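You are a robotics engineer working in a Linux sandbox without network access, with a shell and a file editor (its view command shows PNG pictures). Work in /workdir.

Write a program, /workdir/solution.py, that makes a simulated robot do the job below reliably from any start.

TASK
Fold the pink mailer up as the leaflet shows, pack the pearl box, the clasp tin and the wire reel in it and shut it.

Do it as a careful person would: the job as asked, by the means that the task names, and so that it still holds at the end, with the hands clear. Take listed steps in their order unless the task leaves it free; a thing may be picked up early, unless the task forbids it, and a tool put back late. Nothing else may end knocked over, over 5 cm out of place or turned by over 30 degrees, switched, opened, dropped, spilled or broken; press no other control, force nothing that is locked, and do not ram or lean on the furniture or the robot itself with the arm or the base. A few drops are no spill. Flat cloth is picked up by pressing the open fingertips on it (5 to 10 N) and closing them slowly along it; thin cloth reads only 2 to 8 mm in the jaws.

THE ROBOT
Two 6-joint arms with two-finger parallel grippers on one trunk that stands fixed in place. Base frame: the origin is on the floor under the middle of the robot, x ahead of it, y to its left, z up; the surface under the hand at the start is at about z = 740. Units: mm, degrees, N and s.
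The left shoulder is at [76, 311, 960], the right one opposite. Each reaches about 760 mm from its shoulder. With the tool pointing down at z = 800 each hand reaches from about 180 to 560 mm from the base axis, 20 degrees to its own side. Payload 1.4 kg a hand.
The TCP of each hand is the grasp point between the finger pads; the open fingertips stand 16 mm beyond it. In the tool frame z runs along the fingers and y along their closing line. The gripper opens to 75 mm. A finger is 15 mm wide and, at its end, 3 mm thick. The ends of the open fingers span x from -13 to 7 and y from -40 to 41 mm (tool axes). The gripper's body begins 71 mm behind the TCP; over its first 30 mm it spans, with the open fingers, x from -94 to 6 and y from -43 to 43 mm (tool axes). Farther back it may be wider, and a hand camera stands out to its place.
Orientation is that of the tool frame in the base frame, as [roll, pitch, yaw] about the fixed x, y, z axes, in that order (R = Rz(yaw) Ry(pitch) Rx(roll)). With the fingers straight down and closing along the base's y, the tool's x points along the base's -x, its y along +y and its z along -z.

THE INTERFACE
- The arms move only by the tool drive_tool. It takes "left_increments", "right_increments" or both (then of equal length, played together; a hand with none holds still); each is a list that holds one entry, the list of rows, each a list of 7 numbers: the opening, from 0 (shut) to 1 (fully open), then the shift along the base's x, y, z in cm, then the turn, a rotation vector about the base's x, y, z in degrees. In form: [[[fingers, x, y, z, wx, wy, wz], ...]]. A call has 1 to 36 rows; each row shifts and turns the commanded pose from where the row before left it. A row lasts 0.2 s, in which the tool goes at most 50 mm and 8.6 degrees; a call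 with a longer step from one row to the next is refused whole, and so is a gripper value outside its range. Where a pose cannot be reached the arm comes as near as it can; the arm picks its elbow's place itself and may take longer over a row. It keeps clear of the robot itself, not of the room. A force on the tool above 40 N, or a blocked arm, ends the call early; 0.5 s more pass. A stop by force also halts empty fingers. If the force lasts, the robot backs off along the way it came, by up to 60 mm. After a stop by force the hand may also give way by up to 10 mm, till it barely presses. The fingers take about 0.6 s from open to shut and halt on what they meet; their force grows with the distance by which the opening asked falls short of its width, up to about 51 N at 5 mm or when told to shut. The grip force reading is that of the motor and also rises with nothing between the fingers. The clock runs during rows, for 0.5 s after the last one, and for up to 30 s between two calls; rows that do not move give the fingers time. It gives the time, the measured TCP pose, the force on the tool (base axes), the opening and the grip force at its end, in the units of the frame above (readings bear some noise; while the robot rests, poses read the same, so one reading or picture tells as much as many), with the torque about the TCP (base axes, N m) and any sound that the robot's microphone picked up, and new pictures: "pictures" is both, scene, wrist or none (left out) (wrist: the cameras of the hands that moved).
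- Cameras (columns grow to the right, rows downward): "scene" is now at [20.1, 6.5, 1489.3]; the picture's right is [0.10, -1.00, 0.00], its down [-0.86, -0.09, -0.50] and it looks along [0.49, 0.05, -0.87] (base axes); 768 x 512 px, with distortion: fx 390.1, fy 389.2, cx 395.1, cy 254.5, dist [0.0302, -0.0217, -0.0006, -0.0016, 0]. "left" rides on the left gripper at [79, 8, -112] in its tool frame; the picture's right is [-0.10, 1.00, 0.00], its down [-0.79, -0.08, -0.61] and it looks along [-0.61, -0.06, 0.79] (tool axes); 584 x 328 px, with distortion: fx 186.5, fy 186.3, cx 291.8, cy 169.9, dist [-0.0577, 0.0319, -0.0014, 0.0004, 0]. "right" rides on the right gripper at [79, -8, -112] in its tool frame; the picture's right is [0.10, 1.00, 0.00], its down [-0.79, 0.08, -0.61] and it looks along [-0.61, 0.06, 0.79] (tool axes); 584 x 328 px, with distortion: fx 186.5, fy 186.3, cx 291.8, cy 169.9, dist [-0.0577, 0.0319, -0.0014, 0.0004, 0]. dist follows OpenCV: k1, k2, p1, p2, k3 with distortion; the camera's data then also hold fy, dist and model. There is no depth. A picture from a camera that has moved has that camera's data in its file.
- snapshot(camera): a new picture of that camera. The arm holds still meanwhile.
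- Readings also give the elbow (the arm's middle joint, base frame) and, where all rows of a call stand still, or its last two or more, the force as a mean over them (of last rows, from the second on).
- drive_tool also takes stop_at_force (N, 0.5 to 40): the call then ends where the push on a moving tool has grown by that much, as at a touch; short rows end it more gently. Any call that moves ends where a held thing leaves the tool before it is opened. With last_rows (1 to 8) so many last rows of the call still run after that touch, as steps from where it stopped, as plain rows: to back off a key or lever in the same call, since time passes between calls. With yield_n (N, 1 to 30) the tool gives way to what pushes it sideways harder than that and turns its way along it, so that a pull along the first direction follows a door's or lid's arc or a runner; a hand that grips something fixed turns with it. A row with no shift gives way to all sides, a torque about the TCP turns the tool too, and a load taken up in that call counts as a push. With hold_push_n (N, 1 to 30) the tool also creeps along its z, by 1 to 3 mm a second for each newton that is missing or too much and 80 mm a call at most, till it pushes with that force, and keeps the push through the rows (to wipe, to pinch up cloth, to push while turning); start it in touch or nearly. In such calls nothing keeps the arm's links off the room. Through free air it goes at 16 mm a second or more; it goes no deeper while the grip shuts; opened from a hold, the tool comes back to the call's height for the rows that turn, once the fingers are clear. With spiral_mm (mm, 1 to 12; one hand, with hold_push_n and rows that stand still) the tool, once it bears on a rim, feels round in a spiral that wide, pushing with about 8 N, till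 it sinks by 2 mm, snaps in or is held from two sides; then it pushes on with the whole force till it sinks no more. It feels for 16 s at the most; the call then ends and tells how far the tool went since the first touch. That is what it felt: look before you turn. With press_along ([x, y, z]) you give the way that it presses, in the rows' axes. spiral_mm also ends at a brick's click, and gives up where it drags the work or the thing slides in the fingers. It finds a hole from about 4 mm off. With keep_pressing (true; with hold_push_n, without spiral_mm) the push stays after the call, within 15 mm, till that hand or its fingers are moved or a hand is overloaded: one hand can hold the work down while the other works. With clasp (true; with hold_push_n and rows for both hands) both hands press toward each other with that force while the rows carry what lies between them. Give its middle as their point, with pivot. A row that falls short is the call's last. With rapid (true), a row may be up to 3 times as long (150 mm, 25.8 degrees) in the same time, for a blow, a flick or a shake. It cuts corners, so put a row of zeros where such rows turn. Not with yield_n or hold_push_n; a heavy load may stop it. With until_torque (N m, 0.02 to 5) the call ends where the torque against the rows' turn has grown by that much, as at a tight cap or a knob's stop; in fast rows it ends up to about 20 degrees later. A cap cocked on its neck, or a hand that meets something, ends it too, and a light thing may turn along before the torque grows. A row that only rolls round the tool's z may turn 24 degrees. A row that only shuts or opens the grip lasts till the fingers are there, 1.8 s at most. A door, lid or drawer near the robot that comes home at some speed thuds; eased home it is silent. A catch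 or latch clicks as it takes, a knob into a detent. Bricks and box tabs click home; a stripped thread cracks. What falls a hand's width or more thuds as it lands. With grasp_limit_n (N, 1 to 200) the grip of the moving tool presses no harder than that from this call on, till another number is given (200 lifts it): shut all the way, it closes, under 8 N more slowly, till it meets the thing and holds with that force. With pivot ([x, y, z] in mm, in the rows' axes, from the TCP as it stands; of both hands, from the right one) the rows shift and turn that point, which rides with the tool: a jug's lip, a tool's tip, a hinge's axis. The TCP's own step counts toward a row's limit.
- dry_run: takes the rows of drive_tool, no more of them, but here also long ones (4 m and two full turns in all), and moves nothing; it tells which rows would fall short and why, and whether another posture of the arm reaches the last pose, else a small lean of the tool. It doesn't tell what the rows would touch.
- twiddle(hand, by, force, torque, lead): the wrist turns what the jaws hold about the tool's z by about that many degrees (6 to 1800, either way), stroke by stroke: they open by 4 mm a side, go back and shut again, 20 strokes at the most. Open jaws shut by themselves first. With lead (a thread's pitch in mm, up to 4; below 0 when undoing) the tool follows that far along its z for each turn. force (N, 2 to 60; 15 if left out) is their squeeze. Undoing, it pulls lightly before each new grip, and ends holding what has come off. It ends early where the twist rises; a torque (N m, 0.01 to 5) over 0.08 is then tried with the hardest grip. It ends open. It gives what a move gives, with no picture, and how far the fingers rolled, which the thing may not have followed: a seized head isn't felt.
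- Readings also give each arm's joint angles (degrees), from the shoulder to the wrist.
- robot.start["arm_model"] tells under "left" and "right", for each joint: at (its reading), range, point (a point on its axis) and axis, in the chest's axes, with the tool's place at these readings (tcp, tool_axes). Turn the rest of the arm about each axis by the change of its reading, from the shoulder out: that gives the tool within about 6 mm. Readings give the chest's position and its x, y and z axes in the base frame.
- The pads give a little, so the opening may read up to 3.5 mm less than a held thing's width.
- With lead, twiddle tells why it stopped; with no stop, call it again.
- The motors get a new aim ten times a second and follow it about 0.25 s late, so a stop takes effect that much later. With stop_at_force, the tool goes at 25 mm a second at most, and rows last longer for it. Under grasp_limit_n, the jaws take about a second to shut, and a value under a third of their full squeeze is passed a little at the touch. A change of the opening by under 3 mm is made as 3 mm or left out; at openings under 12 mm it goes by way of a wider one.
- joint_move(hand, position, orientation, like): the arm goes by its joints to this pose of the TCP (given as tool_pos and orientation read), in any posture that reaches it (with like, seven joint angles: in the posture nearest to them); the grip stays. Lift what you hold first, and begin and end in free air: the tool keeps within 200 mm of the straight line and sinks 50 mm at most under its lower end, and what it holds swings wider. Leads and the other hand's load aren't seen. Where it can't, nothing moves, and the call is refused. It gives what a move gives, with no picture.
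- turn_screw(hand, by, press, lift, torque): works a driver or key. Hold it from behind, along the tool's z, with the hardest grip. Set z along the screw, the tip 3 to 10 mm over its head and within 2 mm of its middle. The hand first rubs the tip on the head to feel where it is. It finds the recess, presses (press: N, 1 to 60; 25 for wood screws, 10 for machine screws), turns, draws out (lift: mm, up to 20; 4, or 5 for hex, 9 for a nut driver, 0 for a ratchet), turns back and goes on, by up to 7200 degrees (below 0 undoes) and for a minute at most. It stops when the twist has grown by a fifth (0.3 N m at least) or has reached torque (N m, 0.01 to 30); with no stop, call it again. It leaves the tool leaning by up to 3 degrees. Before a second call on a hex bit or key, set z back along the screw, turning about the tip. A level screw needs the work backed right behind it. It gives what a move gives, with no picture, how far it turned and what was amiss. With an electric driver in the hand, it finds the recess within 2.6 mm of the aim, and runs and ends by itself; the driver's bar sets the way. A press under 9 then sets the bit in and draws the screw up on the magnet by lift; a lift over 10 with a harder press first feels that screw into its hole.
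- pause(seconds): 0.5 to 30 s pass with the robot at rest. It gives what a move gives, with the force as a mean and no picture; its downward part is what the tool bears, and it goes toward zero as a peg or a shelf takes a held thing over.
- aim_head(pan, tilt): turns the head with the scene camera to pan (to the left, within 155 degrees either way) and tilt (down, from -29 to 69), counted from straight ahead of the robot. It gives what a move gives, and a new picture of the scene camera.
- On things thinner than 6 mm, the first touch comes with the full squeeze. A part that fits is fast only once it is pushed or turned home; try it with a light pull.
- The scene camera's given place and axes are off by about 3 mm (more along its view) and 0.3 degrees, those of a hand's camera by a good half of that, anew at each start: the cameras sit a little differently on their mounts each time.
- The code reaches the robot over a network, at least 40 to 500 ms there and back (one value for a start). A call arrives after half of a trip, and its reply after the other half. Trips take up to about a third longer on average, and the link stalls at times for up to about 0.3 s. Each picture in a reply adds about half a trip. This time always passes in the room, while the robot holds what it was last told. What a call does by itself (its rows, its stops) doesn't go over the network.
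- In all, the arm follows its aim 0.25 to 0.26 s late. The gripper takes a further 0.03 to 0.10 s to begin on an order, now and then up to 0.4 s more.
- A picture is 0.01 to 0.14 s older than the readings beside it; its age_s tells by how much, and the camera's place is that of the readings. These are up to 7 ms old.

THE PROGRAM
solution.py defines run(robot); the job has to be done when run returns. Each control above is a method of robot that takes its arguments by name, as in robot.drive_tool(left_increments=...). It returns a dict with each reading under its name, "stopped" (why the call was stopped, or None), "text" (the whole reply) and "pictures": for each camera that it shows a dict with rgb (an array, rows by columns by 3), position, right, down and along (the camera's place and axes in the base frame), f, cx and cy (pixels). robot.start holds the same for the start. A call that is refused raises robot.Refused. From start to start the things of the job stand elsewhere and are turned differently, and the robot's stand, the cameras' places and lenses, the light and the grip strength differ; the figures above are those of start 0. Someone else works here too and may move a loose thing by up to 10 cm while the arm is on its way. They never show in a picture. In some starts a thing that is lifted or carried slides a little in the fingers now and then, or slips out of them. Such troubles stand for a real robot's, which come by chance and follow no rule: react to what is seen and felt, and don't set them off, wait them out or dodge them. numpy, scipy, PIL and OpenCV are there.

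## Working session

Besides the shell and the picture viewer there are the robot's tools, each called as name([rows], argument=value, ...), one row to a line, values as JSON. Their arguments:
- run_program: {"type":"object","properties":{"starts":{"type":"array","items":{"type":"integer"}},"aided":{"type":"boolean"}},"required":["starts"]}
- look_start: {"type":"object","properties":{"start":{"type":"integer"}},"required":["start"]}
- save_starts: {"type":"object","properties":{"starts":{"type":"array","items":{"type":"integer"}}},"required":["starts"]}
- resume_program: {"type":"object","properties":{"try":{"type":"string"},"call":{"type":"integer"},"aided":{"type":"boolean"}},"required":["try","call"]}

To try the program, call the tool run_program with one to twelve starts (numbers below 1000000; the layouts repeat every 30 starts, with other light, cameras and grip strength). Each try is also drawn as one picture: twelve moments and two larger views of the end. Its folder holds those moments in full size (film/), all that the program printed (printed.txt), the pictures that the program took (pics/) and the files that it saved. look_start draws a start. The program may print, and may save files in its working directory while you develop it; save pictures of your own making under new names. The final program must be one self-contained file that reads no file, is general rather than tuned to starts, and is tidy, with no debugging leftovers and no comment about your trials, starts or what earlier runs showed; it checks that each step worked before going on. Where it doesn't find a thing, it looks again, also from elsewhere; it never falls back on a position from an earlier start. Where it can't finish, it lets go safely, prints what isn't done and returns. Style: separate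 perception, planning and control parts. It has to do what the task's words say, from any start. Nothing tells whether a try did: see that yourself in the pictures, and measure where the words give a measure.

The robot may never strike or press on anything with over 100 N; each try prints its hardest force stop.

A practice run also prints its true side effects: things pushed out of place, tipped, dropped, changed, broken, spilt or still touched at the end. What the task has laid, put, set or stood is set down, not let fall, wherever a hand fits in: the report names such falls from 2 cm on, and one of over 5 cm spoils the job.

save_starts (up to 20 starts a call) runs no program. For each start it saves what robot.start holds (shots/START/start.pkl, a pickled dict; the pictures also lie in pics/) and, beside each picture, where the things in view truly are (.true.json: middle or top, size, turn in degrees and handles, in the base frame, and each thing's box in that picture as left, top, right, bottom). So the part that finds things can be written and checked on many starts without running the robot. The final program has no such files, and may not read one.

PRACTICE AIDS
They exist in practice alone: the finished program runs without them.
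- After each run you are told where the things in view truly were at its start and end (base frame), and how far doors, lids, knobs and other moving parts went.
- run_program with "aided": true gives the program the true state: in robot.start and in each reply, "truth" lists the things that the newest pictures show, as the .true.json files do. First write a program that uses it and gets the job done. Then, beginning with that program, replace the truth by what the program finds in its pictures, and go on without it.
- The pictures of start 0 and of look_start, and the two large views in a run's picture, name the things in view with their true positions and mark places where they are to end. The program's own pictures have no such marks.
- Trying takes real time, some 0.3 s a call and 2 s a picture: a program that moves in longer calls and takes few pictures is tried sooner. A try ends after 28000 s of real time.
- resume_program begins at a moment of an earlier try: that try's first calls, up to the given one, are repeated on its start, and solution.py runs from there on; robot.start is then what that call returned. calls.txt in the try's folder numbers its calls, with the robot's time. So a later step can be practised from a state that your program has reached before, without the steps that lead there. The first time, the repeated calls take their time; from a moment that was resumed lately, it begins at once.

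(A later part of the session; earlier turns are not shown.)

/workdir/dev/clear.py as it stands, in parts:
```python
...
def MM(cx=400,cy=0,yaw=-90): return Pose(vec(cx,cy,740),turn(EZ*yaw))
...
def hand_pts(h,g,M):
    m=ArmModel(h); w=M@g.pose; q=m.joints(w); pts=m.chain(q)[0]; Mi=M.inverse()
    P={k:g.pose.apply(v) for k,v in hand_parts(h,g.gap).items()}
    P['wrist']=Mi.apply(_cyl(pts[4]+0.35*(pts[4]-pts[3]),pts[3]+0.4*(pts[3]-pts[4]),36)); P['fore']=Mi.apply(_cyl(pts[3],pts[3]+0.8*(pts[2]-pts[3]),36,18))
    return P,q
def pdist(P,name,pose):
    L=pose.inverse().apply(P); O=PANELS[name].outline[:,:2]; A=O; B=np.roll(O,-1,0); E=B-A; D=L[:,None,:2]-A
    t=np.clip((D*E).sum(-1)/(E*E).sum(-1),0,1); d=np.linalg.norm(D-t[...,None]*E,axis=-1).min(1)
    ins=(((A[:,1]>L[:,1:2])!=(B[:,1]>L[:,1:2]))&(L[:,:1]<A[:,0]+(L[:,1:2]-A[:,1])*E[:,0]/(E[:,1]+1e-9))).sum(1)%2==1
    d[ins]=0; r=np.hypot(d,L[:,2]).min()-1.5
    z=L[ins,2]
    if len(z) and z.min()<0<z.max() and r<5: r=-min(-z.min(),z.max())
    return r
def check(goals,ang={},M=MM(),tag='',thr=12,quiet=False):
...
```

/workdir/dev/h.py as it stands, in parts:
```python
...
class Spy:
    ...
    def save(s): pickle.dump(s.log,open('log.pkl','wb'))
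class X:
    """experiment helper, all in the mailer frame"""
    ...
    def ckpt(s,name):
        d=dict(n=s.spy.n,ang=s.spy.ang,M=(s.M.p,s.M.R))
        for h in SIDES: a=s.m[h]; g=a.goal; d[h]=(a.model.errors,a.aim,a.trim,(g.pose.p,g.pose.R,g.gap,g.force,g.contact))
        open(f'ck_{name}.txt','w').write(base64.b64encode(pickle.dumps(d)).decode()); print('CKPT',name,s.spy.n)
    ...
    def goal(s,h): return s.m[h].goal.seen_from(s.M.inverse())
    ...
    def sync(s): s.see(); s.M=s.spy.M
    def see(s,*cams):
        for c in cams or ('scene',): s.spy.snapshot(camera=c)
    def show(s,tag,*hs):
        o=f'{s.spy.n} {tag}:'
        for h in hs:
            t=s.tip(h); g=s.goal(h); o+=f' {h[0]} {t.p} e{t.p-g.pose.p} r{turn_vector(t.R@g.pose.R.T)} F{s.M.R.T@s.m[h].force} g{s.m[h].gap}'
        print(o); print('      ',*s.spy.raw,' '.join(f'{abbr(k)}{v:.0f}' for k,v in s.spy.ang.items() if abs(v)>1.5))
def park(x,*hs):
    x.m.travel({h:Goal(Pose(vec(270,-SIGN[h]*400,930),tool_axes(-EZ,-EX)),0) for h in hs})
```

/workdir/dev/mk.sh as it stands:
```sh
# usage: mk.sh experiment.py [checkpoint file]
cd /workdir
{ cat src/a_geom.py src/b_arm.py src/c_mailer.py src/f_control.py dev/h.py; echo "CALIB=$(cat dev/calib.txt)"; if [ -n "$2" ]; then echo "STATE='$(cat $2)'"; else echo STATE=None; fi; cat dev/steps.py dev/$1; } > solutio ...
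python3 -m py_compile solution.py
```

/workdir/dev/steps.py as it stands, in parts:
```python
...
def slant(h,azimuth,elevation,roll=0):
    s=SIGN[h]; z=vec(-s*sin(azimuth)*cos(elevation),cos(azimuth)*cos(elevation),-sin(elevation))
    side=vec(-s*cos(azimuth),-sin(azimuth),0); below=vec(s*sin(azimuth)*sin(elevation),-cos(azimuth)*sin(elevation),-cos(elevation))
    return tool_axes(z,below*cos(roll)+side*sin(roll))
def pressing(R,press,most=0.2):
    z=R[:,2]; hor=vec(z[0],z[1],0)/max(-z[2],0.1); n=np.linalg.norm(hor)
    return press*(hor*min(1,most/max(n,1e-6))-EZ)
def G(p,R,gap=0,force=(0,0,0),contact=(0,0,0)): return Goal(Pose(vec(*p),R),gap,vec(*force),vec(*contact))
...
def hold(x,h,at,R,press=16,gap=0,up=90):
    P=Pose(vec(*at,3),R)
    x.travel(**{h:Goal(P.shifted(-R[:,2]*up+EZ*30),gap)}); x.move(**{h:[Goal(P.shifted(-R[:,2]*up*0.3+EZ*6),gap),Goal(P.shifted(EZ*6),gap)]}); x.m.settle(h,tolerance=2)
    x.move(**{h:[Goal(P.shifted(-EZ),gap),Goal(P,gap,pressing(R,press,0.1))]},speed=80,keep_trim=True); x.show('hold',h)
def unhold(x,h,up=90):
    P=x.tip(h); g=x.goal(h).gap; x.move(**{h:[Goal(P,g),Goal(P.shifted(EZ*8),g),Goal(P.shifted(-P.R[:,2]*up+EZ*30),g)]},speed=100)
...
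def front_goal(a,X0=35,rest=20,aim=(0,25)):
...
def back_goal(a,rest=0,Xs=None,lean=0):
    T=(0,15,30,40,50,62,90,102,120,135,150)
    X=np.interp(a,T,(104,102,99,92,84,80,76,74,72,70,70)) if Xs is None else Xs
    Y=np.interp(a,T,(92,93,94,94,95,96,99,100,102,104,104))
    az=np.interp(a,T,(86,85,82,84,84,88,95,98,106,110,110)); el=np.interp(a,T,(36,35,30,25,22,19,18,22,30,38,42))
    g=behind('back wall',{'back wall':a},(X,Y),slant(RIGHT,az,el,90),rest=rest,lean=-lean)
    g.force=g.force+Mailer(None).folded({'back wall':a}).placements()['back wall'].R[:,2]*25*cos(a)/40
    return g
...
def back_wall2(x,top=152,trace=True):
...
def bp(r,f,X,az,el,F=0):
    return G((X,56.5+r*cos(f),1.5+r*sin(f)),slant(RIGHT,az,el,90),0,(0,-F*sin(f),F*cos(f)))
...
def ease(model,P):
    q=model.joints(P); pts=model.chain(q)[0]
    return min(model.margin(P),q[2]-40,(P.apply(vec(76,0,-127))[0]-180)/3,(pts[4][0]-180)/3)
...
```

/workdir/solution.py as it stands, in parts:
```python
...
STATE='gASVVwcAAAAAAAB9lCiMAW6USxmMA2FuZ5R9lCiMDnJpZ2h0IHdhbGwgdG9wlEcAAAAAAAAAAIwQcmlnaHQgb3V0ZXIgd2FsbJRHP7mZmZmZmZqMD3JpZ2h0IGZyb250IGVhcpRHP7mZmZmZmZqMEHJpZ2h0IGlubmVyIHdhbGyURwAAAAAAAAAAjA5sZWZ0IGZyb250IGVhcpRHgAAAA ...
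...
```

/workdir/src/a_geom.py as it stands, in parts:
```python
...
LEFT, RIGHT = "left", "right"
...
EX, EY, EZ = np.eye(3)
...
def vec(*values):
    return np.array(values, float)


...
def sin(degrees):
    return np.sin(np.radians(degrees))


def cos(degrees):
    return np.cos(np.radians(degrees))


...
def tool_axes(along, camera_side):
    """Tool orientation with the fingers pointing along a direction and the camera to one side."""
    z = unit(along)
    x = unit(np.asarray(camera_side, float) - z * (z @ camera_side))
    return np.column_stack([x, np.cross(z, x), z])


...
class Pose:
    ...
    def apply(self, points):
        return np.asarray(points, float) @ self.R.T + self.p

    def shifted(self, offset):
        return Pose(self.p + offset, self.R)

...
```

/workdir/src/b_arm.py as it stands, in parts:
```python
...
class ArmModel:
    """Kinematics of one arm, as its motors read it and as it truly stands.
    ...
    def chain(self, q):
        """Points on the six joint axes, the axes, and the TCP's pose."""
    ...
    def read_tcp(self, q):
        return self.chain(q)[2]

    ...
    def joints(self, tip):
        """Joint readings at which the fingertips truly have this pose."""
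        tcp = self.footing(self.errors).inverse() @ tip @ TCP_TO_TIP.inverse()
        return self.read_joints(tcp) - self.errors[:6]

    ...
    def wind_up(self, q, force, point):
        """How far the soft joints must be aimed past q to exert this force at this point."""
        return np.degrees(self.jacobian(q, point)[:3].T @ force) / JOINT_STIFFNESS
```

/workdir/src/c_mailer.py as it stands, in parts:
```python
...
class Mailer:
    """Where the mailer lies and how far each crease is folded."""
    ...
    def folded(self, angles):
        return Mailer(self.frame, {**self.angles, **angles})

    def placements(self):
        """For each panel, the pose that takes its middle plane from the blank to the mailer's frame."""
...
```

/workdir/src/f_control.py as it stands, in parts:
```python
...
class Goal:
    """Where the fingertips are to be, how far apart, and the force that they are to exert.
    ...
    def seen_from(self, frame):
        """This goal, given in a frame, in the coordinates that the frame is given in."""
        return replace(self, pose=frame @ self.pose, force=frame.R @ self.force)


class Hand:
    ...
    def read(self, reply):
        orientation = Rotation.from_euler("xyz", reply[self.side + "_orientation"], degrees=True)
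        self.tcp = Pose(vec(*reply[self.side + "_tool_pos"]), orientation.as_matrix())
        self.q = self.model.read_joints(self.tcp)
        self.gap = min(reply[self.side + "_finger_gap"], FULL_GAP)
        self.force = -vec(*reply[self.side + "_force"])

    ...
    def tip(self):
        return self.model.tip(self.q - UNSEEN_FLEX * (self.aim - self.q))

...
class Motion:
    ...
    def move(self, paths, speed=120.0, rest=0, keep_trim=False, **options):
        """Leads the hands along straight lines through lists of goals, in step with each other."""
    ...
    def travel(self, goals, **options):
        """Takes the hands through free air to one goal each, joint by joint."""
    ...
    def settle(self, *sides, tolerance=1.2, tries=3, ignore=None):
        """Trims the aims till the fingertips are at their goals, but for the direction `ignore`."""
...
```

```bash
cd /workdir && cat > dev/t.py <<'EOF'
exec(open('/workdir/dev/clear.py').read())
M=MM(385,-12,-92)
A={'front wall':88,'right inner wall':18,'left inner wall':18,'right lid wing':22,'left front ear':-15,'right front ear':-15}
H=G((-160,-15,3),slant(LEFT,90,45,0),70,(0,0,-16))
for a in (48,62,75,90,102,112,122,135,145,152):
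    g=back_goal(a,58,80 if a==48 else None,lean=22)
    check({RIGHT:g,LEFT:H},dict(A,**{'back wall':max(a,54)}),M,f'{a} {g.pose.p} {g.force}')
EOF
python3 dev/t.py
cat > dev/e23.py <<'EOF'
def run(robot):
    x=X(robot,8,STATE); A=(8,16,25,34,44); h=RIGHT
    try:
        x.sync()
        back_wall2(x); park(x,LEFT,RIGHT); x.sync(); x.show('end'); x.ckpt('back2')
    finally: x.spy.save()
EOF
sh dev/mk.sh e23.py runs/042_start8/ck_back1.txt
```

```text
48 [80. 85. 27.] [ 0. -0.  0.]  r q[ 4. 58. 98. -3. 26. 30.] mg23 wind2 l q[ 10.  33. 124.  14.  46. -79.] mg39 wind59 | r.finger-right back ear -11, r.finger-back wall 2, l.finger-left inner wall 11
62 [80. 79. 34.] [ 0. -1.  0.]  r q[ 4. 59. 94.  4. 21. 24.] mg18 wind4 l q[ 10.  33. 124.  14.  46. -79.] mg39 wind59 | r.finger-right back ear -7, r.finger-back wall 1, l.finger-left inner wall 11
75 [78. 71. 40.] [ 0. -2. -0.]  r q[ 5. 60. 91. 14. 19. 16.] mg17 wind11 l q[ 10.  33. 124.  14.  46. -79.] mg39 wind59 | r.finger-right back ear 1, r.finger-back wall 3, l.finger-left inner wall 11
90 [76. 61. 44.] [ 0. -4. -2.]  r q[ 5. 61. 87. 25. 18.  7.] mg16 wind19 l q[ 10.  33. 124.  14.  46. -79.] mg39 wind59 | r.finger-back wall 5, r.finger-right back ear 6, l.finger-left inner wall 11
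102 [74. 52. 45.] [ 0. -4. -3.]  r q[ 7. 60. 84. 34. 22.  1.] mg20 wind27 l q[ 10.  33. 124.  14.  46. -79.] mg39 wind59 | r.finger-back wall 7, r.finger-right back ear 8, l.finger-left inner wall 11
112 [73. 44. 45.] [ 0. -4. -4.]  r q[ 8. 61. 80. 44. 27. -5.] mg25 wind33 l q[ 10.  33. 124.  14.  46. -79.] mg39 wind59 | r.finger-back wall 9, r.finger-right back ear 10, l.finger-left inner wall 11
122 [72. 36. 43.] [ 0. -4. -5.]  r q[10. 61. 77. 50. 31. -9.] mg29 wind34 l q[ 10.  33. 124.  14.  46. -79.] mg39 wind59 | r.finger-back wall 11, l.finger-left inner wall 11
135 [70. 26. 38.] [ 0. -3. -6.]  r q[12. 58. 78. 51. 38. -9.] mg36 wind33 l q[ 10.  33. 124.  14.  46. -79.] mg39 wind59 | l.finger-left inner wall 11
145 [70. 20. 32.] [ 0. -1. -7.]  r q[13. 57. 81. 48. 41. -7.] mg39 wind34 l q[ 10.  33. 124.  14.  46. -79.] mg39 wind59 | l.finger-left inner wall 11
152 [70. 17. 28.] [ 0. -1. -8.]  r q[14. 56. 83. 46. 42. -6.] mg40 wind34 l q[ 10.  33. 124.  14.  46. -79.] mg39 wind59 | l.finger-left inner wall 11
```

resume_program(try="042_start8", call=113, aided=true)

```text
start 8: the program ran to its end; ended at 270 s after 24 calls; force stops 0; side effects: none; picture: runs/043_start8/film.png
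truly, at the start (base frame, mm): pink mailer middle [394.0, -21.0, 741.0], turned -88.0 degrees; pearl box middle [666.0, 266.0, 748.0], turned 91.0 degrees; pink mailer inside top [398.0, -21.0, 743.0], turned -88.0 degrees; clasp tin middle [423.0, 296.0, 748.0], turned 148.0 degrees; wire reel middle [491.0, -398.0, 748.0], turned 29.0 degrees; pink mailer right wall top middle [400.0, -186.0, 741.0], turned to 0.0 degrees (shut 90.0, open 0.0); pink mailer right outer wall middle [399.0, -151.0, 741.0], turned to -0.0 degrees (shut 90.0, open 0.0); pink mailer right front ear middle [312.0, -144.0, 741.0], turned to -0.0 degrees (shut 90.0, open 0.0); pink mailer right inner wall middle [402.0, -220.0, 741.0], turned to 0.0 degrees (shut 90.0, open 0.0); pink mailer left front ear middle [303.0, 95.0, 741.0], turned to -0.0 degrees (shut 90.0, open 0.0); pink mailer left outer wall middle [389.0, 109.0, 741.0], turned to -0.0 degrees (shut 90.0, open 0.0); pink mailer left wall top middle [387.0, 144.0, 741.0], turned to 0.0 degrees (shut 90.0, open 0.0); pink mailer right back ear middle [485.0, -138.0, 741.0], turned to 0.0 degrees (shut 90.0, open 0.0); pink mailer left inner wall middle [386.0, 178.0, 741.0], turned to 0.0 degrees (shut 90.0, open 0.0); pink mailer front wall middle [306.0, -25.0, 741.0], turned to 0.0 degrees (shut 90.0, open 0.0); pink mailer left back ear middle [476.0, 102.0, 741.0], turned to 0.0 degrees (shut 90.0, open 0.0)
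truly, at the end (base frame, mm): pink mailer middle [348.0, -18.0, 742.0], turned -103.0 degrees; pearl box middle [666.0, 266.0, 748.0], turned 91.0 degrees; pink mailer inside top [352.0, -19.0, 743.0], turned -103.0 degrees; clasp tin middle [423.0, 296.0, 748.0], turned 148.0 degrees; wire reel middle [491.0, -398.0, 748.0], turned 29.0 degrees; pink mailer right inner wall middle [302.0, -210.0, 751.0], turned to 18.7 degrees (shut 90.0, open 0.0); pink mailer right wall top middle [310.0, -178.0, 742.0], turned to -0.4 degrees (shut 90.0, open 0.0); pink mailer right lid wing middle [438.0, -151.0, 842.0], turned to 22.4 degrees (shut 90.0, open 0.0); pink mailer left inner wall middle [394.0, 175.0, 746.0], turned to 8.8 degrees (shut 90.0, open 0.0); pink mailer right back ear middle [392.0, -152.0, 766.0], turned to 1.3 degrees (shut 90.0, open 0.0); pink mailer right outer wall middle [318.0, -144.0, 742.0], turned to 0.0 degrees (shut 90.0, open 0.0); pink mailer right front ear middle [258.0, -119.0, 771.0], turned to -15.2 degrees (shut 90.0, open 0.0); pink mailer left front ear middle [313.0, 113.0, 771.0], turned to -15.2 degrees (shut 90.0, open 0.0); pink mailer left wall top middle [386.0, 142.0, 742.0], turned to -0.6 degrees (shut 90.0, open 0.0); pink mailer left outer wall middle [378.0, 108.0, 742.0], turned to 0.0 degrees (shut 90.0, open 0.0); pink mailer left back ear middle [447.0, 82.0, 766.0], turned to 1.2 degrees (shut 90.0, open 0.0)
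truly, parts that move: pink mailer right wall top turns from 90 (shut) to 0 (open) degrees: 0 at the start, -0.4 to 3.6 on the way, -0.4 at the end; pink mailer right outer wall turns from 90 (shut) to 0 (open) degrees: -0 at the start, -0.1 to 0.2 on the way, 0 at the end; pink mailer right front ear turns from 90 (shut) to 0 (open) degrees: -0 at the start, -31.8 to 0.1 on the way, -15.2 at the end; pink mailer right inner wall turns from 90 (shut) to 0 (open) degrees: 0 at the start, 0 to 41.1 on the way, 18.7 at the end; pink mailer left front ear turns from 90 (shut) to 0 (open) degrees: -0 at the start, -31.8 to -0 on the way, -15.2 at the end; pink mailer left outer wall turns from 90 (shut) to 0 (open) degrees: -0 at the start, -0.2 to 2.3 on the way, 0 at the end; pink mailer left wall top turns from 90 (shut) to 0 (open) degrees: 0 at the start, -1 to 7.3 on the way, -0.6 at the end; pink mailer right back ear turns from 90 (shut) to 0 (open) degrees: 0 at the start, 0 to 6.2 on the way, 1.3 at the end
118 hold: l [-159.6  -14.6    4.6] e[0.4 0.4 1.6] r[-0.3  0.5 -0.4] F[  3.    0.3 -18.9] g69.5
       [382.0, -12.0, 742.0] -92.0 0 RFE-15 RIW19 LFE-15 LIW17 FW88 RLW22 BW54
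123 90: r [75.9 56.5 37.6] e[-0.1 -4.5 -6.4] r[-0.6 -1.4 -0.4] F[-1.7 -3.8  0.3] g0.0
       [378.0, -13.0, 742.0] -94.0 0 RFE-15 RIW19 LFE-15 LIW17 FW88 RLW22 BW88
125 122: r [82.9 29.1 19.4] e[ 11.1  -7.  -23.3] r[ 0.5 -4.5  1.3] F[-1.2 -3.7  1.4] g0.0
       [355.0, -17.0, 742.0] -101.0 0 RFE-15 RIW19 LFE-15 LIW8 FW88 RLW22 BW72
127 152: r [86.4 15.7  2.3] e[ 16.4  -1.  -25.5] r[ 1.5 -4.5  0.8] F[-1.9 -5.7 -0.4] g0.0
       [349.0, -18.0, 742.0] -103.0 0 RFE-15 RIW19 LFE-15 LIW4 FW88 RLW24 BW75
132 held: r [68.5 18.5 29.6] e[-1.5  1.8  1.9] r[0.4 0.1 0.1] F[-2.4  2.8 -0.9] g0.0 l [-158.9  -13.     5.1] e[1.1 2.  2.1] r[ 0.4 -0.  -0.8] F[  2.2   0.6 -19.1] g69.5
       [348.0, -17.0, 757.0] -103.0 6 RFE-15 RIW19 LFE-15 LOW2 LWT3 LIW3 FW88 RLW23 BW73
134 off: r [177.7  69.1  55.4] e[-0.4 -2.3  0.5] r[ 0.   0.2 -0.1] F[ 0.7  2.2 -0.3] g0.0
       [348.0, -18.0, 742.0] -103.0 0 RFE-15 RIW19 LFE-15 FW88 RLW22 BW73
137 end:
       [348.0, -18.0, 742.0] -103.0 0 RFE-15 RIW19 LFE-15 LIW9 FW88 RLW22 BW54
CKPT back2 137
```

```bash
cd /workdir && cat >> dev/steps.py <<'EOF'
def back_goal(a,rest=56,r=69,X=70,lean=8):
    T=(40,62,90,102,120,135,150)
    az=np.interp(a,T,(86,90,96,98,104,106,106)); el=np.interp(a,T,(21,21,23,26,32,38,42))
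    n=vec(0,-sin(a),cos(a)); u=vec(0,cos(a),sin(a))
    M=4.94*max(0,a-max(rest,0.55*(a-12)))+25*cos(a)*(a>rest)+18*max(0,a-140)
    return G(vec(X,56.5,1.5)+u*r-n*4.5,slant(RIGHT,az,el,90),0,(n-u*np.tan(np.radians(lean)))*M/r)
def back_wall2(x,top=150,trace=True):
    h=RIGHT
    hold(x,LEFT,(-152,-12),slant(LEFT,90,43,0),gap=70)
    g=back_goal(40)
    x.travel(right=Goal(g.pose.shifted(EX*100+EZ*15))); x.move(right=g); x.m.settle(h,tolerance=2)
    for seq in ((62,75,90),(102,112,122),(135,143,top)):
        x.move(right=[back_goal(a) for a in seq],speed=50)
        if trace: x.see(); x.show(f'{seq[-1]}',h)
    x.m.settle(h); x.spy.pause(seconds=8); x.see(); x.show('held',h,LEFT)
    g=back_goal(75,88)
    x.move(right=[back_goal(a,88) for a in (135,120,105,90)]+[g,Goal(g.pose.shifted(EX*100+EZ*15))],speed=80); x.see(); x.show('off',h)
    unhold(x,LEFT)
EOF
cat > dev/t.py <<'EOF'
exec(open('/workdir/dev/clear.py').read())
M=MM(385,-12,-92)
A={'front wall':88,'right inner wall':18,'left inner wall':18,'right lid wing':22,'left front ear':-15,'right front ear':-15}
H=G((-152,-12,3),slant(LEFT,90,43,0),70,(0,0,-16))
for a in (40,62,75,90,102,112,122,135,145,150):
    g=back_goal(a)
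    check({RIGHT:g,LEFT:H},dict(A,**{'back wall':max(a,54)}),M,f'{a} {g.pose.p} {g.force}')
EOF
python3 dev/t.py
sh dev/mk.sh e23.py runs/042_start8/ck_back1.txt
```

```text
40 [ 70. 112.  42.] [ 0. -0.  0.]  r q[ 5. 61. 87.  6. 24. 29.] mg22 wind0 l q[ 10.  34. 124.  13.  44. -78.] mg40 wind62 | r.body-right lid wing 1, r.finger-right lid wing 12
62 [70. 93. 60.] [ 0. -1.  0.]  r q[ 6. 58. 87. 17. 22. 20.] mg20 wind3 l q[ 10.  34. 124.  13.  44. -78.] mg40 wind62 | r.finger-right lid wing 0, r.finger-lid 1, r.body-right lid wing 1, r.finger-back wall 8, r.finger-right back ear 11
75 [70. 79. 67.] [ 0. -1.  0.]  r q[ 6. 57. 86. 24. 23. 14.] mg20 wind6 l q[ 10.  34. 124.  13.  44. -78.] mg40 wind62 | r.finger-right lid wing 3, r.body-right lid wing 3, r.finger-lid 3, r.finger-back wall 9
90 [70. 61. 70.] [ 0. -2. -0.]  r q[ 7. 56. 86. 32. 23.  7.] mg21 wind11 l q[ 10.  34. 124.  13.  44. -78.] mg40 wind62 | r.finger-lid 5, r.finger-right lid wing 6, r.finger-back wall 11
102 [70. 47. 70.] [ 0. -3. -1.]  r q[ 8. 54. 88. 35. 26.  4.] mg24 wind16 l q[ 10.  34. 124.  13.  44. -78.] mg40 wind62 | r.finger-right lid wing 7, r.finger-lid 7, l.body-left lid wing 11
112 [70. 35. 67.] [ 0. -3. -2.]  r q[ 9. 53. 87. 41. 29. -1.] mg27 wind20 l q[ 10.  34. 124.  13.  44. -78.] mg40 wind62 | r.finger-right lid wing 8, r.finger-lid 8, l.body-left lid wing 10
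122 [70. 24. 62.] [ 0. -3. -3.]  r q[10. 53. 86. 44. 33. -3.] mg31 wind22 l q[ 10.  34. 124.  13.  44. -78.] mg40 wind62 | l.finger-left back ear 9, r.finger-right lid wing 10, r.finger-lid 10, l.body-left lid wing 11
135 [70. 11. 53.] [ 0. -3. -4.]  r q[12. 50. 90. 42. 38. -3.] mg36 wind23 l q[ 10.  34. 124.  13.  44. -78.] mg40 wind62 | l.finger-left back ear 6
145 [70.  3. 45.] [ 0. -3. -6.]  r q[13. 49. 93. 39. 41. -1.] mg39 wind30 l q[ 10.  34. 124.  13.  44. -78.] mg40 wind62 | l.finger-left back ear 8
150 [70. -1. 40.] [ 0. -3. -7.]  r q[14. 48. 95. 37. 42. -0.] mg40 wind36 l q[ 10.  34. 124.  13.  44. -78.] mg40 wind62 | l.finger-left back ear 11
```

resume_program(try="042_start8", call=113, aided=true)

```text
start 8: the program ran to its end; ended at 272 s after 25 calls; force stops 0; side effects: none; picture: runs/044_start8/film.png
truly, at the start (base frame, mm): pink mailer middle [394.0, -21.0, 741.0], turned -88.0 degrees; pearl box middle [666.0, 266.0, 748.0], turned 91.0 degrees; pink mailer inside top [398.0, -21.0, 743.0], turned -88.0 degrees; clasp tin middle [423.0, 296.0, 748.0], turned 148.0 degrees; wire reel middle [491.0, -398.0, 748.0], turned 29.0 degrees; pink mailer right wall top middle [400.0, -186.0, 741.0], turned to 0.0 degrees (shut 90.0, open 0.0); pink mailer right outer wall middle [399.0, -151.0, 741.0], turned to -0.0 degrees (shut 90.0, open 0.0); pink mailer right front ear middle [312.0, -144.0, 741.0], turned to -0.0 degrees (shut 90.0, open 0.0); pink mailer right inner wall middle [402.0, -220.0, 741.0], turned to 0.0 degrees (shut 90.0, open 0.0); pink mailer left front ear middle [303.0, 95.0, 741.0], turned to -0.0 degrees (shut 90.0, open 0.0); pink mailer left outer wall middle [389.0, 109.0, 741.0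], turned to -0.0 degrees (shut 90.0, open 0.0); pink mailer left wall top middle [387.0, 144.0, 741.0], turned to 0.0 degrees (shut 90.0, open 0.0); pink mailer right back ear middle [485.0, -138.0, 741.0], turned to 0.0 degrees (shut 90.0, open 0.0); pink mailer left inner wall middle [386.0, 178.0, 741.0], turned to 0.0 degrees (shut 90.0, open 0.0); pink mailer front wall middle [306.0, -25.0, 741.0], turned to 0.0 degrees (shut 90.0, open 0.0); pink mailer left back ear middle [476.0, 102.0, 741.0], turned to 0.0 degrees (shut 90.0, open 0.0)
truly, at the end (base frame, mm): pink mailer middle [328.0, -10.0, 742.0], turned -111.0 degrees; pearl box middle [666.0, 266.0, 748.0], turned 91.0 degrees; pink mailer inside top [331.0, -11.0, 743.0], turned -111.0 degrees; clasp tin middle [423.0, 296.0, 748.0], turned 148.0 degrees; wire reel middle [491.0, -398.0, 748.0], turned 29.0 degrees; pink mailer right inner wall middle [258.0, -194.0, 751.0], turned to 18.7 degrees (shut 90.0, open 0.0); pink mailer right lid wing middle [400.0, -153.0, 842.0], turned to 22.3 degrees (shut 90.0, open 0.0); pink mailer right wall top middle [269.0, -164.0, 742.0], turned to -0.4 degrees (shut 90.0, open 0.0); pink mailer right back ear middle [354.0, -148.0, 766.0], turned to 1.2 degrees (shut 90.0, open 0.0); pink mailer left inner wall middle [398.0, 175.0, 751.0], turned to 16.7 degrees (shut 90.0, open 0.0); pink mailer left front ear middle [310.0, 125.0, 771.0], turned to -15.2 degrees (shut 90.0, open 0.0); pink mailer right outer wall middle [282.0, -131.0, 742.0], turned to 0.0 degrees (shut 90.0, open 0.0); pink mailer left wall top middle [386.0, 145.0, 742.0], turned to 0.9 degrees (shut 90.0, open 0.0); pink mailer right front ear middle [225.0, -98.0, 771.0], turned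 to -15.2 degrees (shut 90.0, open 0.0); pink mailer left outer wall middle [374.0, 112.0, 742.0], turned to -0.0 degrees (shut 90.0, open 0.0); pink mailer tuck flap middle [491.0, -71.0, 904.0], turned to -1.3 degrees (shut 90.0, open 0.0)
truly, parts that move: pink mailer right wall top turns from 90 (shut) to 0 (open) degrees: 0 at the start, -0.4 to 0 on the way, -0.4 at the end; pink mailer right outer wall turns from 90 (shut) to 0 (open) degrees: -0 at the start, -0.5 to 0.2 on the way, 0 at the end; pink mailer right front ear turns from 90 (shut) to 0 (open) degrees: -0 at the start, -15.2 to -0 on the way, -15.2 at the end; pink mailer right inner wall turns from 90 (shut) to 0 (open) degrees: 0 at the start, 0 to 18.8 on the way, 18.7 at the end; pink mailer left front ear turns from 90 (shut) to 0 (open) degrees: -0 at the start, -15.2 to -0 on the way, -15.2 at the end; pink mailer left outer wall turns from 90 (shut) to 0 (open) degrees: -0 at the start, -0.1 to 2.3 on the way, -0 at the end; pink mailer left wall top turns from 90 (shut) to 0 (open) degrees: 0 at the start, 0 to 0.9 on the way, 0.9 at the end; pink mailer right back ear turns from 90 (shut) to 0 (open) degrees: 0 at the start, 0 to 1.3 on the way, 1.2 at the end
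117 hold: l [-149.1  -14.     5.4] e[ 2.9 -2.   2.4] r[-0.2 -0.6  0. ] F[  0.2  -0.5 -17.1] g69.5
       [382.0, -12.0, 742.0] -92.0 0 RFE-15 RIW19 LFE-15 LIW17 FW88 RLW22 BW54
124 90: r [72.1 57.5 66.8] e[ 2.1 -3.5 -3.7] r[-0.7 -0.3 -0.1] F[ 0.  -3.4  1.6] g0.0
       [378.0, -13.0, 742.0] -94.0 0 RFE-15 RIW19 LFE-15 LIW17 FW88 RLW23 BW88
126 122: r [76.9 12.7 47.4] e[  6.9 -11.  -15. ] r[-1.6 -2.8  0.6] F[ 0.1 -1.4  0.9] g0.0
       [348.0, -16.0, 742.0] -104.0 0 RFE-15 RIW19 LFE-15 LIW17 FW88 RLW23 BW91
128 150: r [ 85.6 -12.4  14.2] e[ 15.6 -11.4 -25.7] r[-0.8 -5.4  0.9] F[-0.2 -5.2  0.9] g0.0
       [329.0, -10.0, 742.0] -110.0 0 RFE-15 RIW19 LFE-15 LIW17 FW88 RLW22 BW74
133 held: r [68.4 -1.6 42.4] e[-1.6 -0.6  2.5] r[-0.1  0.   0. ] F[-1.   2.  -0.1] g0.0 l [-146.8  -17.9    5.4] e[ 5.2 -5.9  2.4] r[-0.6 -1.2 -0.4] F[  0.6   0.3 -16.1] g69.5
       [328.0, -9.0, 745.0] -111.0 2 RFE-15 RIW19 LFE-15 LOW2 LIW17 FW88 RLW22 BW73
135 off: r [170.4  76.4  80.7] e[ 0.4 -2.3 -1.3] r[ 0.1 -0.  -0.2] F[ 1.1  2.8 -0.6] g0.0
       [328.0, -9.0, 742.0] -111.0 0 RFE-15 RIW19 LFE-15 LIW17 FW87 RLW22 BW73
138 end:
       [328.0, -10.0, 742.0] -111.0 0 RFE-15 RIW19 LFE-15 LIW17 FW87 RLW22 BW54
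CKPT back2 138
```

```bash
cd /workdir && cat > dev/t.py <<'EOF'
exec(open('/workdir/dev/clear.py').read())
M=MM(395,0,-90)
A={'front wall':90,'right inner wall':18,'left inner wall':18,'right lid wing':22,'left front ear':-15,'right front ear':-15}
res=[]
PL={l:Mailer(M).folded(dict(A,**{'back wall':150,'lid':l,'left back ear':-25,'right back ear':-25})).placements() for l in range(0,-70,-5)}
m=ArmModel(LEFT)
for X,Y,az,el,roll in itertools.product((-40,0,30),(-30,-22,-14),(0,25,50,75,90),(35,45,55,62,70),(-150,-120,-90,-60,-30,0,30,60,90,120)):
    g=G((X,Y,3),slant(LEFT,az,el,roll),0,(0,0,-16)); w=M@g.pose
    if ease(m,w)<10: continue
    H,q=hand_pts(LEFT,g,M); P=np.vstack([H[k] for k in ('finger','body','cam','motor')])
    if P[:,2].min()<8: continue
    c=min(pdist(P,n,PL[0][n]) for n in ('front wall','left front ear','back wall','left back ear'))
    if c<6: continue
    for l in PL:
        if all(pdist(P,n,PL[k][n])>0 for n in ('lid','tuck','left lid wing') for k in PL if k<=l and k>=l-15): break
    res.append((l,round(c),X,Y,az,el,roll,q.round()))
for r in sorted(res,key=lambda r:(-r[0],-r[1]))[:25]: print(r)
EOF
time python3 dev/t.py
```

```text
(-65, 14, -40, -22, 90, 70, 0, array([ 38.,  39., 105.,  23.,  74., -51.]))
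(-65, 14, 0, -22, 90, 70, 0, array([ 42.,  43.,  97.,  26.,  75., -46.]))
(-65, 14, 30, -22, 90, 70, 0, array([ 45.,  47.,  90.,  28.,  76., -43.]))
(-65, 12, -40, -22, 75, 70, 0, array([ 38.,  38., 107.,  18.,  78., -35.]))
(-65, 12, -40, -22, 90, 62, 0, array([ 35.,  37., 111.,  15.,  67., -52.]))
(-65, 12, 0, -22, 75, 70, 0, array([ 43.,  42.,  99.,  21.,  79., -31.]))
(-65, 12, 0, -22, 90, 62, 0, array([ 39.,  40., 104.,  17.,  69., -47.]))
(-65, 12, 30, -22, 75, 70, 0, array([ 45.,  46.,  93.,  24.,  80., -28.]))
(-65, 12, 30, -22, 90, 62, 0, array([ 42.,  44.,  99.,  18.,  70., -44.]))
(-65, 11, 30, -30, 90, 70, 0, array([ 46.,  46.,  92.,  27.,  76., -43.]))
(-65, 10, -40, -30, 90, 55, 30, array([ 30.,  38., 113.,  10.,  60., -25.]))
(-65, 10, -40, -30, 90, 62, 0, array([ 35.,  36., 113.,  14.,  67., -51.]))
(-65, 10, -40, -30, 90, 62, 30, array([ 33.,  39., 108.,  17.,  67., -24.]))
(-65, 10, -40, -30, 90, 70, 0, array([ 38.,  38., 107.,  22.,  74., -50.]))
(-65, 10, 0, -30, 90, 62, 0, array([ 40.,  39., 106.,  15.,  69., -46.]))
(-65, 10, 0, -30, 90, 62, 30, array([ 37.,  42., 102.,  18.,  68., -19.]))
(-65, 10, 0, -30, 90, 70, 0, array([ 43.,  42.,  99.,  25.,  75., -45.]))
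(-65, 10, 30, -30, 90, 62, 0, array([ 43.,  42., 101.,  17.,  70., -43.]))
(-65, 9, -40, -30, 90, 70, 30, array([ 36.,  41., 102.,  25.,  74., -23.]))
(-65, 9, -40, -14, 50, 70, -30, array([ 42.,  37., 111.,  13.,  87., -38.]))
(-65, 9, 0, -30, 90, 70, 30, array([ 40.,  45.,  94.,  27.,  75., -18.]))
(-65, 9, 0, -14, 50, 70, -30, array([ 46.,  41., 102.,  17.,  89., -34.]))
(-65, 9, 30, -30, 90, 70, 30, array([ 43.,  49.,  87.,  30.,  76., -15.]))
(-65, 9, 30, -14, 50, 70, -30, array([ 49.,  45.,  95.,  20.,  90., -31.]))
(-65, 8, -40, -22, 75, 62, 0, array([ 36.,  35., 116.,   7.,  73., -36.]))
real	0m12.724s
user	0m12.893s
sys	0m0.032s
```

```bash
cd /workdir && cat > dev/t.py <<'EOF'
exec(open('/workdir/dev/clear.py').read())
A={'front wall':8,'right inner wall':18,'left inner wall':18,'right lid wing':22}
m=ArmModel(LEFT)
for cx in (390,420):
  M=MM(cx,0,-90); res=[]
  PL={l:Mailer(M).folded(dict(A,**{'back wall':149,'lid':l,'left back ear':-25,'right back ear':-25})).placements() for l in range(0,-50,-3)}
  for X,Y,az,el,roll in itertools.product((0,30),(-28,-20),(0,15,30,45,60),(25,29,33,38),(-110,-90,-70,70,90,110)):
    g=G((X,Y,3),slant(LEFT,az,el,roll),0,(0,0,-15)); w=g.seen_from(M)
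    if ease(m,w.pose)<8: continue
    H,q=hand_pts(LEFT,g,M); P=np.vstack([H[k] for k in ('finger','body','cam','motor','wrist')])
    d=1.06*m.wind_up(q,w.force,w.pose.p); pts=m.chain(q+d)[0]
    if P[:,2].min()<9: continue
    c=min(pdist(P,n,PL[0][n]) for n in ('front wall','left front ear','back wall','left back ear','left inner wall'))
    if c<0: continue
    for l in PL:
        if all(pdist(P,n,PL[k][n])>0 for n in ('lid','tuck','left lid wing') for k in PL if k<=l and k>=l-9): break
    res.append((l,round(c),X,Y,az,el,roll,q.round(),d.round(),pts[3].round(),round(np.linalg.norm(m.read_tcp(q).p-m.read_tcp(q+d).p))))
  print(cx)
  for r in sorted(res,key=lambda r:(-r[0],-r[1]))[:14]: print(*r)
EOF
time python3 dev/t.py
```

```text
390
420
real	0m4.149s
user	0m4.263s
sys	0m0.047s
```

```bash
cd /workdir && cat > dev/t.py <<'EOF'
exec(open('/workdir/dev/clear.py').read())
A={'front wall':8,'right inner wall':18,'left inner wall':18,'right lid wing':22,'back wall':149,'lid':-10,'left back ear':-25}
m=ArmModel(LEFT); M=MM(400,0,-90)
for az,el,roll in itertools.product((0,30,55),(32,40),(-90,90)):
    g=G((10,-22,3),slant(LEFT,az,el,roll),0,(0,0,-15)); q=m.joints(M@g.pose)
    check({LEFT:g},A,M,f'{az} {el} {roll} W{m.chain(q)[0][3]}',thr=6)
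EOF
time python3 dev/t.py
```

```text
0 32 -90 W[207. -20. 901.]  l q[ 65.  52. 112. -18. 140. -41.] mg38 wind81 | l.body-right lid wing 1, l.body-front wall 1, l.body-right front ear 1
0 32 90 W[199.  78. 895.]  l q[ 58.  46. 136. -42. 136. 130.] mg-12 wind120 | l.body-front wall 1, l.wrist-plate 4
0 40 -90 W[224. -26. 925.]  l q[ 63.  49. 109.  -7. 133. -38.] mg45 wind82 | l.body-right lid wing -9, l.body-lid -2, l.body-tuck -2, l.wrist-tuck 6
0 40 90 W[216.  71. 921.]  l q[ 56.  41. 133. -28. 129. 133.] mg-15 wind119 | l.body-lid -2, l.body-tuck -2, l.body-left lid wing 0
30 32 -90 W[191.  78. 882.]  l q[ 60.  49. 136. -60. 115. -73.] mg28 wind113 | l.cam-left lid wing -0, l.wrist-plate 0, l.fore-plate 0, l.body-front wall 1, l.body-lid 4
30 32 90 W[223. 150. 879.]  l q[ 43.  50. 144. -71. 101.  97.] mg17 wind144 | l.body-left lid wing -26, l.body-lid -20, l.motor-lid 2, l.motor-left lid wing 2, l.body-front wall 2, l.body-tuck 3, l.wrist-tuck 3, l.motor-tuck 4, l.finger-left lid wing 5
30 40 -90 W[206.  64. 911.]  l q[ 58.  44. 133. -43. 111. -71.] mg40 wind112 | l.cam-left lid wing -17, l.body-lid -8, l.cam-lid -7, l.body-tuck -5, l.cam-tuck 6
30 40 90 W[240. 138. 908.]  l q[ 42.  42. 141. -53.  99.  98.] mg20 wind139 | l.body-left lid wing -39, l.body-lid -35, l.wrist-tuck -17, l.motor-tuck -14, l.motor-lid -13, l.motor-left lid wing -8, l.finger-left lid wing -5, l.finger-lid -2, l.body-tuck -2
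55 32 -90 W[209. 135. 878.]  l q[ 48.  50. 144. -71.  84. -94.] mg17 wind143 | l.cam-left lid wing -28, l.body-lid -8, l.body-front wall 1, l.body-tuck 4
55 32 90 W[276. 174. 881.]  l q[ 30.  49. 138. -63.  69.  76.] mg25 wind119 | l.body-left lid wing -58, l.body-lid -51, l.wrist-left lid wing -34, l.motor-left lid wing -30, l.body-left back ear -21, l.finger-lid -20, l.motor-lid -16, l.finger-left lid wing -13
55 40 -90 W[222. 119. 907.]  l q[ 48.  42. 141. -53.  85. -94.] mg24 wind137 | l.body-lid -20, l.body-tuck -7, l.wrist-tuck -6, l.cam-left lid wing -5, l.cam-lid -3, l.motor-tuck -2, l.cam-tuck 2
55 40 90 W[290. 159. 909.]  l q[ 31.  43. 135. -45.  72.  74.] mg38 wind117 | l.body-lid -59, l.body-left lid wing -49, l.finger-lid -34, l.motor-left lid wing -22, l.motor-lid -20, l.wrist-left lid wing -17, l.body-left back ear -16, l.cam-left lid wing -4, l.finger-left lid wing 1, l.cam-lid 2, l.cam-tuck 6
real	0m0.602s
user	0m0.757s
sys	0m0.045s
```

```bash
cd /workdir && grep -E "CKPT|pinch|shove" runs/042_start8/printed.txt | cut -c1-200; cat > dev/t.py <<'EOF'
exec(open('/workdir/dev/clear.py').read())
M=MM(390,0,-90)
A={'front wall':10,'right inner wall':18,'left inner wall':18,'right lid wing':22}
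for el in (33,36):
  H=G((0,-14,3),slant(LEFT,0,el,-90),0,(0,0,-15)); m=ArmModel(LEFT); w=H.seen_from(M); q=m.joints(w.pose); print(m.chain(q)[0][3],m.chain(q+m.wind_up(q,w.force,w.pose.p))[0][3])
  for a,l in ((135,0),(145,-8),(150,-15)):
    g=back_goal(a,r=58)
    check({RIGHT:g,LEFT:H},dict(A,**{'back wall':a,'lid':l}),M,f'{a} {g.pose.p} {g.force}',thr=8)
print('front')
A={'back wall':88,'right inner wall':18,'left inner wall':18,'right lid wing':22,'left back ear':-15,'right back ear':-15}
for hp,az,el,roll in (((-15,22),90,60,0),((-15,22),80,55,0),((-25,22),85,50,0),((-25,25),70,55,-20)):
  H=G((*hp,3),slant(LEFT,az,el,roll),0,(0,0,-16))
  for a in (90,120,150):
    g=front_goal(a,X0=45)
    check({RIGHT:g,LEFT:H},dict(A,**{'front wall':a}),M,f'{hp} {az} {el} {a}',thr=10)
EOF
python3 dev/t.py
```

```text
shove 1 (0, 5, 88, 88) want [395.   0.] -90 l e[-0.3 -1.3  1.1] F[-2.2  3.5 -7.5] r e[-0.4  1.5  1.1] F[ 2.6  2.6 -3.5]
pinch 67.5 59.8 [  2.3   4.7 -16.9]
pinch 68.2 0.0 [  1.    2.7 -13.4]
pinch 66.0 62.0 [  1.3  -4.2 -17.6]
CKPT pinched 60
CKPT front 82
CKPT back1 113
[207. -10. 904.] [201.   1. 877.]
135 [70. 19. 46.] [ 0. -3. -4.]  r q[14. 56. 81. 46. 38. -4.] mg36 wind29 l q[ 65.  51. 115. -19. 139. -41.] mg39 wind79 | l.body-front wall 2, l.body-right front ear 2
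145 [70. 12. 38.] [ 0. -3. -7.]  r q[15. 54. 84. 43. 41. -2.] mg39 wind37 l q[ 65.  51. 115. -19. 139. -41.] mg39 wind79 | l.body-front wall 2, l.body-right front ear 2, l.body-right lid wing 5
150 [70.  9. 34.] [ 0. -3. -8.]  r q[15. 54. 86. 42. 42. -1.] mg40 wind45 l q[ 65.  51. 115. -19. 139. -41.] mg39 wind79 | l.body-front wall 2, l.body-right front ear 2, l.body-right lid wing 3, l.body-lid 7
[213. -13. 913.] [207.  -2. 885.]
135 [70. 19. 46.] [ 0. -3. -4.]  r q[14. 56. 81. 46. 38. -4.] mg36 wind29 l q[ 64.  50. 114. -15. 137. -40.] mg41 wind80 | l.body-front wall 7, l.body-right front ear 7
145 [70. 12. 38.] [ 0. -3. -7.]  r q[15. 54. 84. 43. 41. -2.] mg39 wind37 l q[ 64.  50. 114. -15. 137. -40.] mg41 wind80 | l.body-right lid wing 0, l.body-lid 5, l.body-front wall 7, l.body-right front ear 7
150 [70.  9. 34.] [ 0. -3. -8.]  r q[15. 54. 86. 42. 42. -1.] mg40 wind45 l q[ 64.  50. 114. -15. 137. -40.] mg41 wind80 | l.body-right lid wing -0, l.body-lid 2, l.body-tuck 7, l.body-front wall 7, l.body-right front ear 7
front
(-15, 22) 90 60 90  r q[ 52.  25. 119.  18.  99. -40.] mg56 wind44 l q[ 34.  44.  98.  20.  65. -52.] mg63 wind82 | l.body-lid -6, l.wrist-lid -1, l.wrist-tuck 1, l.motor-lid 7, l.wrist-left lid wing 7, r.finger-front wall 7, l.motor-tuck 8, l.body-left lid wing 10
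(-15, 22) 90 60 120  r q[ 51.  27. 119.  12. 102. -43.] mg56 wind36 l q[ 34.  44.  98.  20.  65. -52.] mg63 wind82 | l.body-lid -6, l.wrist-lid -1, l.wrist-tuck 1, body-body 3, l.motor-lid 7, l.wrist-left lid wing 7, l.motor-tuck 8, l.body-left lid wing 10
(-15, 22) 90 60 150  r q[ 51.  31. 121.   3. 105. -45.] mg54 wind11 l q[ 34.  44.  98.  20.  65. -52.] mg63 wind82 | body-body -7, l.body-lid -6, l.wrist-lid -1, l.wrist-tuck 1, l.motor-lid 7, l.wrist-left lid wing 7, motor-body 8, l.motor-tuck 8, body-finger 10, l.body-left lid wing 10
(-15, 22) 80 55 90  r q[ 52.  25. 119.  18.  99. -40.] mg56 wind44 l q[ 33.  41. 107.   7.  65. -41.] mg63 wind93 | l.body-lid -8, l.body-left lid wing 5, l.body-back wall 7, r.finger-front wall 7, l.wrist-lid 7, l.wrist-left lid wing 8, l.wrist-tuck 9
(-15, 22) 80 55 120  r q[ 51.  27. 119.  12. 102. -43.] mg56 wind36 l q[ 33.  41. 107.   7.  65. -41.] mg63 wind93 | l.body-lid -8, body-body 5, l.body-left lid wing 5, l.body-back wall 7, l.wrist-lid 7, l.wrist-left lid wing 8, l.wrist-tuck 9
(-15, 22) 80 55 150  r q[ 51.  31. 121.   3. 105. -45.] mg54 wind11 l q[ 33.  41. 107.   7.  65. -41.] mg63 wind93 | l.body-lid -8, body-body -7, motor-body 3, l.body-left lid wing 5, l.body-back wall 7, l.wrist-lid 7, l.wrist-left lid wing 8, l.wrist-tuck 9, body-finger 9
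(-25, 22) 85 50 90  r q[ 52.  25. 119.  18.  99. -40.] mg56 wind44 l q[ 29.  40. 110.   4.  58. -48.] mg56 wind93 | l.body-lid -5, l.body-left lid wing -0, l.body-back wall 2, l.wrist-left lid wing 3, l.wrist-lid 6, r.finger-front wall 7, l.body-left back ear 8
(-25, 22) 85 50 120  r q[ 51.  27. 119.  12. 102. -43.] mg56 wind36 l q[ 29.  40. 110.   4.  58. -48.] mg56 wind93 | l.body-lid -5, l.body-left lid wing -0, l.body-back wall 2, l.wrist-left lid wing 3, body-body 5, l.wrist-lid 6, l.body-left back ear 8
(-25, 22) 85 50 150  r q[ 51.  31. 121.   3. 105. -45.] mg54 wind11 l q[ 29.  40. 110.   4.  58. -48.] mg56 wind93 | l.body-lid -5, body-body -5, l.body-left lid wing -0, l.body-back wall 2, l.wrist-left lid wing 3, l.wrist-lid 6, l.body-left back ear 8
(-25, 25) 70 55 90  r q[ 52.  25. 119.  18.  99. -40.] mg56 wind44 l q[ 34.  37. 115.  -2.  71. -50.] mg57 wind104 | body-body 1, r.finger-front wall 7, l.body-lid 8
(-25, 25) 70 55 120  r q[ 51.  27. 119.  12. 102. -43.] mg56 wind36 l q[ 34.  37. 115.  -2.  71. -50.] mg57 wind104 | body-body -5, body-finger 1, motor-body 2, wrist-body 5, l.body-lid 8, l.body-front wall 8
(-25, 25) 70 55 150  r q[ 51.  31. 121.   3. 105. -45.] mg54 wind11 l q[ 34.  37. 115.  -2.  71. -50.] mg57 wind104 | body-body -10, body-finger -7, motor-body -6, body-motor 2, wrist-body 5, finger-body 7, l.body-lid 8
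```

```bash
cd /workdir && cat >> dev/steps.py <<'EOF'
def hold_path(x,h,way,R,press=16,gap=0):
    P=Pose(vec(*way[-1],3),R)
    x.travel(**{h:Goal(Pose(vec(*way[0]),R),gap)}); x.move(**{h:[Goal(Pose(vec(*p),R),gap) for p in way[1:-1]]+[Goal(P.shifted(EZ*6),gap)]}); x.m.settle(h,tolerance=2)
    x.move(**{h:[Goal(P.shifted(-EZ),gap),Goal(P,gap,pressing(R,press,0.1))]},speed=80,keep_trim=True); x.show('hold',h)
def unhold_path(x,h,way):
    P=x.tip(h); g=x.goal(h).gap; x.move(**{h:[Goal(P,g),Goal(P.shifted(EZ*8),g)]+[Goal(Pose(vec(*p),P.R),g) for p in way[-2::-1]]},speed=100)
def back_wall(x,top=150,trace=True):
    h=RIGHT; way=[(0,-14,80),(0,-14)]
    hold_path(x,LEFT,way,slant(LEFT,0,35,-90),press=15)
    g=bp(133,3.3,160,70,30)
    x.travel(right=Goal(g.pose.shifted(EZ*60))); x.move(right=g); x.m.settle(h)
    x.move(right=bp(133,3.3,122,70,30,0.3),speed=40,keep_trim=True)
    if trace: x.see(); x.show('under',h)
    x.move(right=[bp(*w) for w in [(128,13,105,75,24,0.7),(105,24,84,82,20,1.5),(75,34,78,86,20,2.5),(56,45,76,88,20,3.5),(52,62,76,92,22,4.2),(50,80,74,96,26,4.5),(50,92,72,98,30,4.5)]],speed=60,rest=10)
    if trace: x.see(); x.show('first',h)
    g=back_goal(32,r=54)
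    x.move(right=[back_goal(a,50,r=60) for a in (80,60,45)]+[g],speed=80); x.m.settle(h,tolerance=2); x.see(); x.show('off',h)
    for seq in ((50,62,75,90),(102,112,122),(135,143,top)):
        x.move(right=[back_goal(a,48,r=54) for a in seq],speed=60)
        if trace: x.see(); x.show(f'{seq[-1]}',h)
    x.m.settle(h); x.spy.pause(seconds=8); x.see(); x.show('held',h,LEFT)
    g=back_goal(75,88,r=54)
    x.move(right=[back_goal(a,88,r=54) for a in (135,120,105,90)]+[g,Goal(g.pose.shifted(EX*100+EZ*15))],speed=80); x.see(); x.show('off',h)
    unhold_path(x,LEFT,way)
def front_goal(a,X0=45,rest=20,aim=(-15,18)):
    W='front wall'; e=np.interp(a,(20,90,150),(76,64,46)); R=tool_axes(vec(-0.15,cos(e),-sin(e)),EX)
    P=Mailer(None).folded({W:a}).placements()[W]; M=4.94*max(0,a-max(rest,0.6*(a-12)))+18*max(0,a-140)
    if a<80:
        edge=P.apply(vec(X0,-119.5,-1.5)); p=edge+R[:,2]*16-EY*5.5; F=EY*M/(63*sin(a)); c=(0,0,-16)
    else:
        p=P.apply(vec(X0,-106,-4.5)); F=P.R[:,2]*M/49.5; c=(0,0,0)
    F=F+EX*F[1]*(aim[0]-X0)/max(aim[1]-p[1],80)*0.5
    return G(p,R,0,F,c)
def front_wall(x,top=150,trace=True):
    h=RIGHT; way=[(-60,-20,110),(-15,-5,20),(-15,18)]
    hold_path(x,LEFT,way,slant(LEFT,82,55,0))
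    g=front_goal(18); s=Goal(g.pose.shifted(-EY*14+EZ*0))
    x.travel(right=Goal(s.pose.shifted(EZ*70))); x.move(right=s); x.m.settle(h,tolerance=2)
    for seq in ((20,30,45),(60,75,90),(105,120,135),(143,top)):
        x.move(right=[front_goal(a) for a in seq],speed=70)
        if trace: x.see(); x.show(f'{seq[-1]}',h)
    x.m.settle(h); x.spy.pause(seconds=8); x.see(); x.show('held',h,LEFT)
    g=front_goal(90,rest=90)
    x.move(right=[front_goal(a,rest=88) for a in (135,120,105,90)]+[Goal(g.pose.shifted(-EY*15)),Goal(g.pose.shifted(-EY*15+EZ*60))],speed=80); x.see(); x.show('off',h)
    park(x,RIGHT); unhold_path(x,LEFT,[(-60,0,110),(-15,5,20),(-15,18)])
EOF
cat > dev/e23.py <<'EOF'
def run(robot):
    x=X(robot,8,STATE); A=(8,16,25,34,44); h=RIGHT
    try:
        x.sync(); x.show('go')
        back_wall(x); park(x,LEFT,RIGHT); x.sync(); x.show('end'); x.ckpt('back')
        front_wall(x); park(x,LEFT,RIGHT); x.sync(); x.show('end'); x.ckpt('walls')
    finally: x.spy.save()
EOF
sh dev/mk.sh e23.py runs/042_start8/ck_pinched.txt
```

```text
(no output)
```

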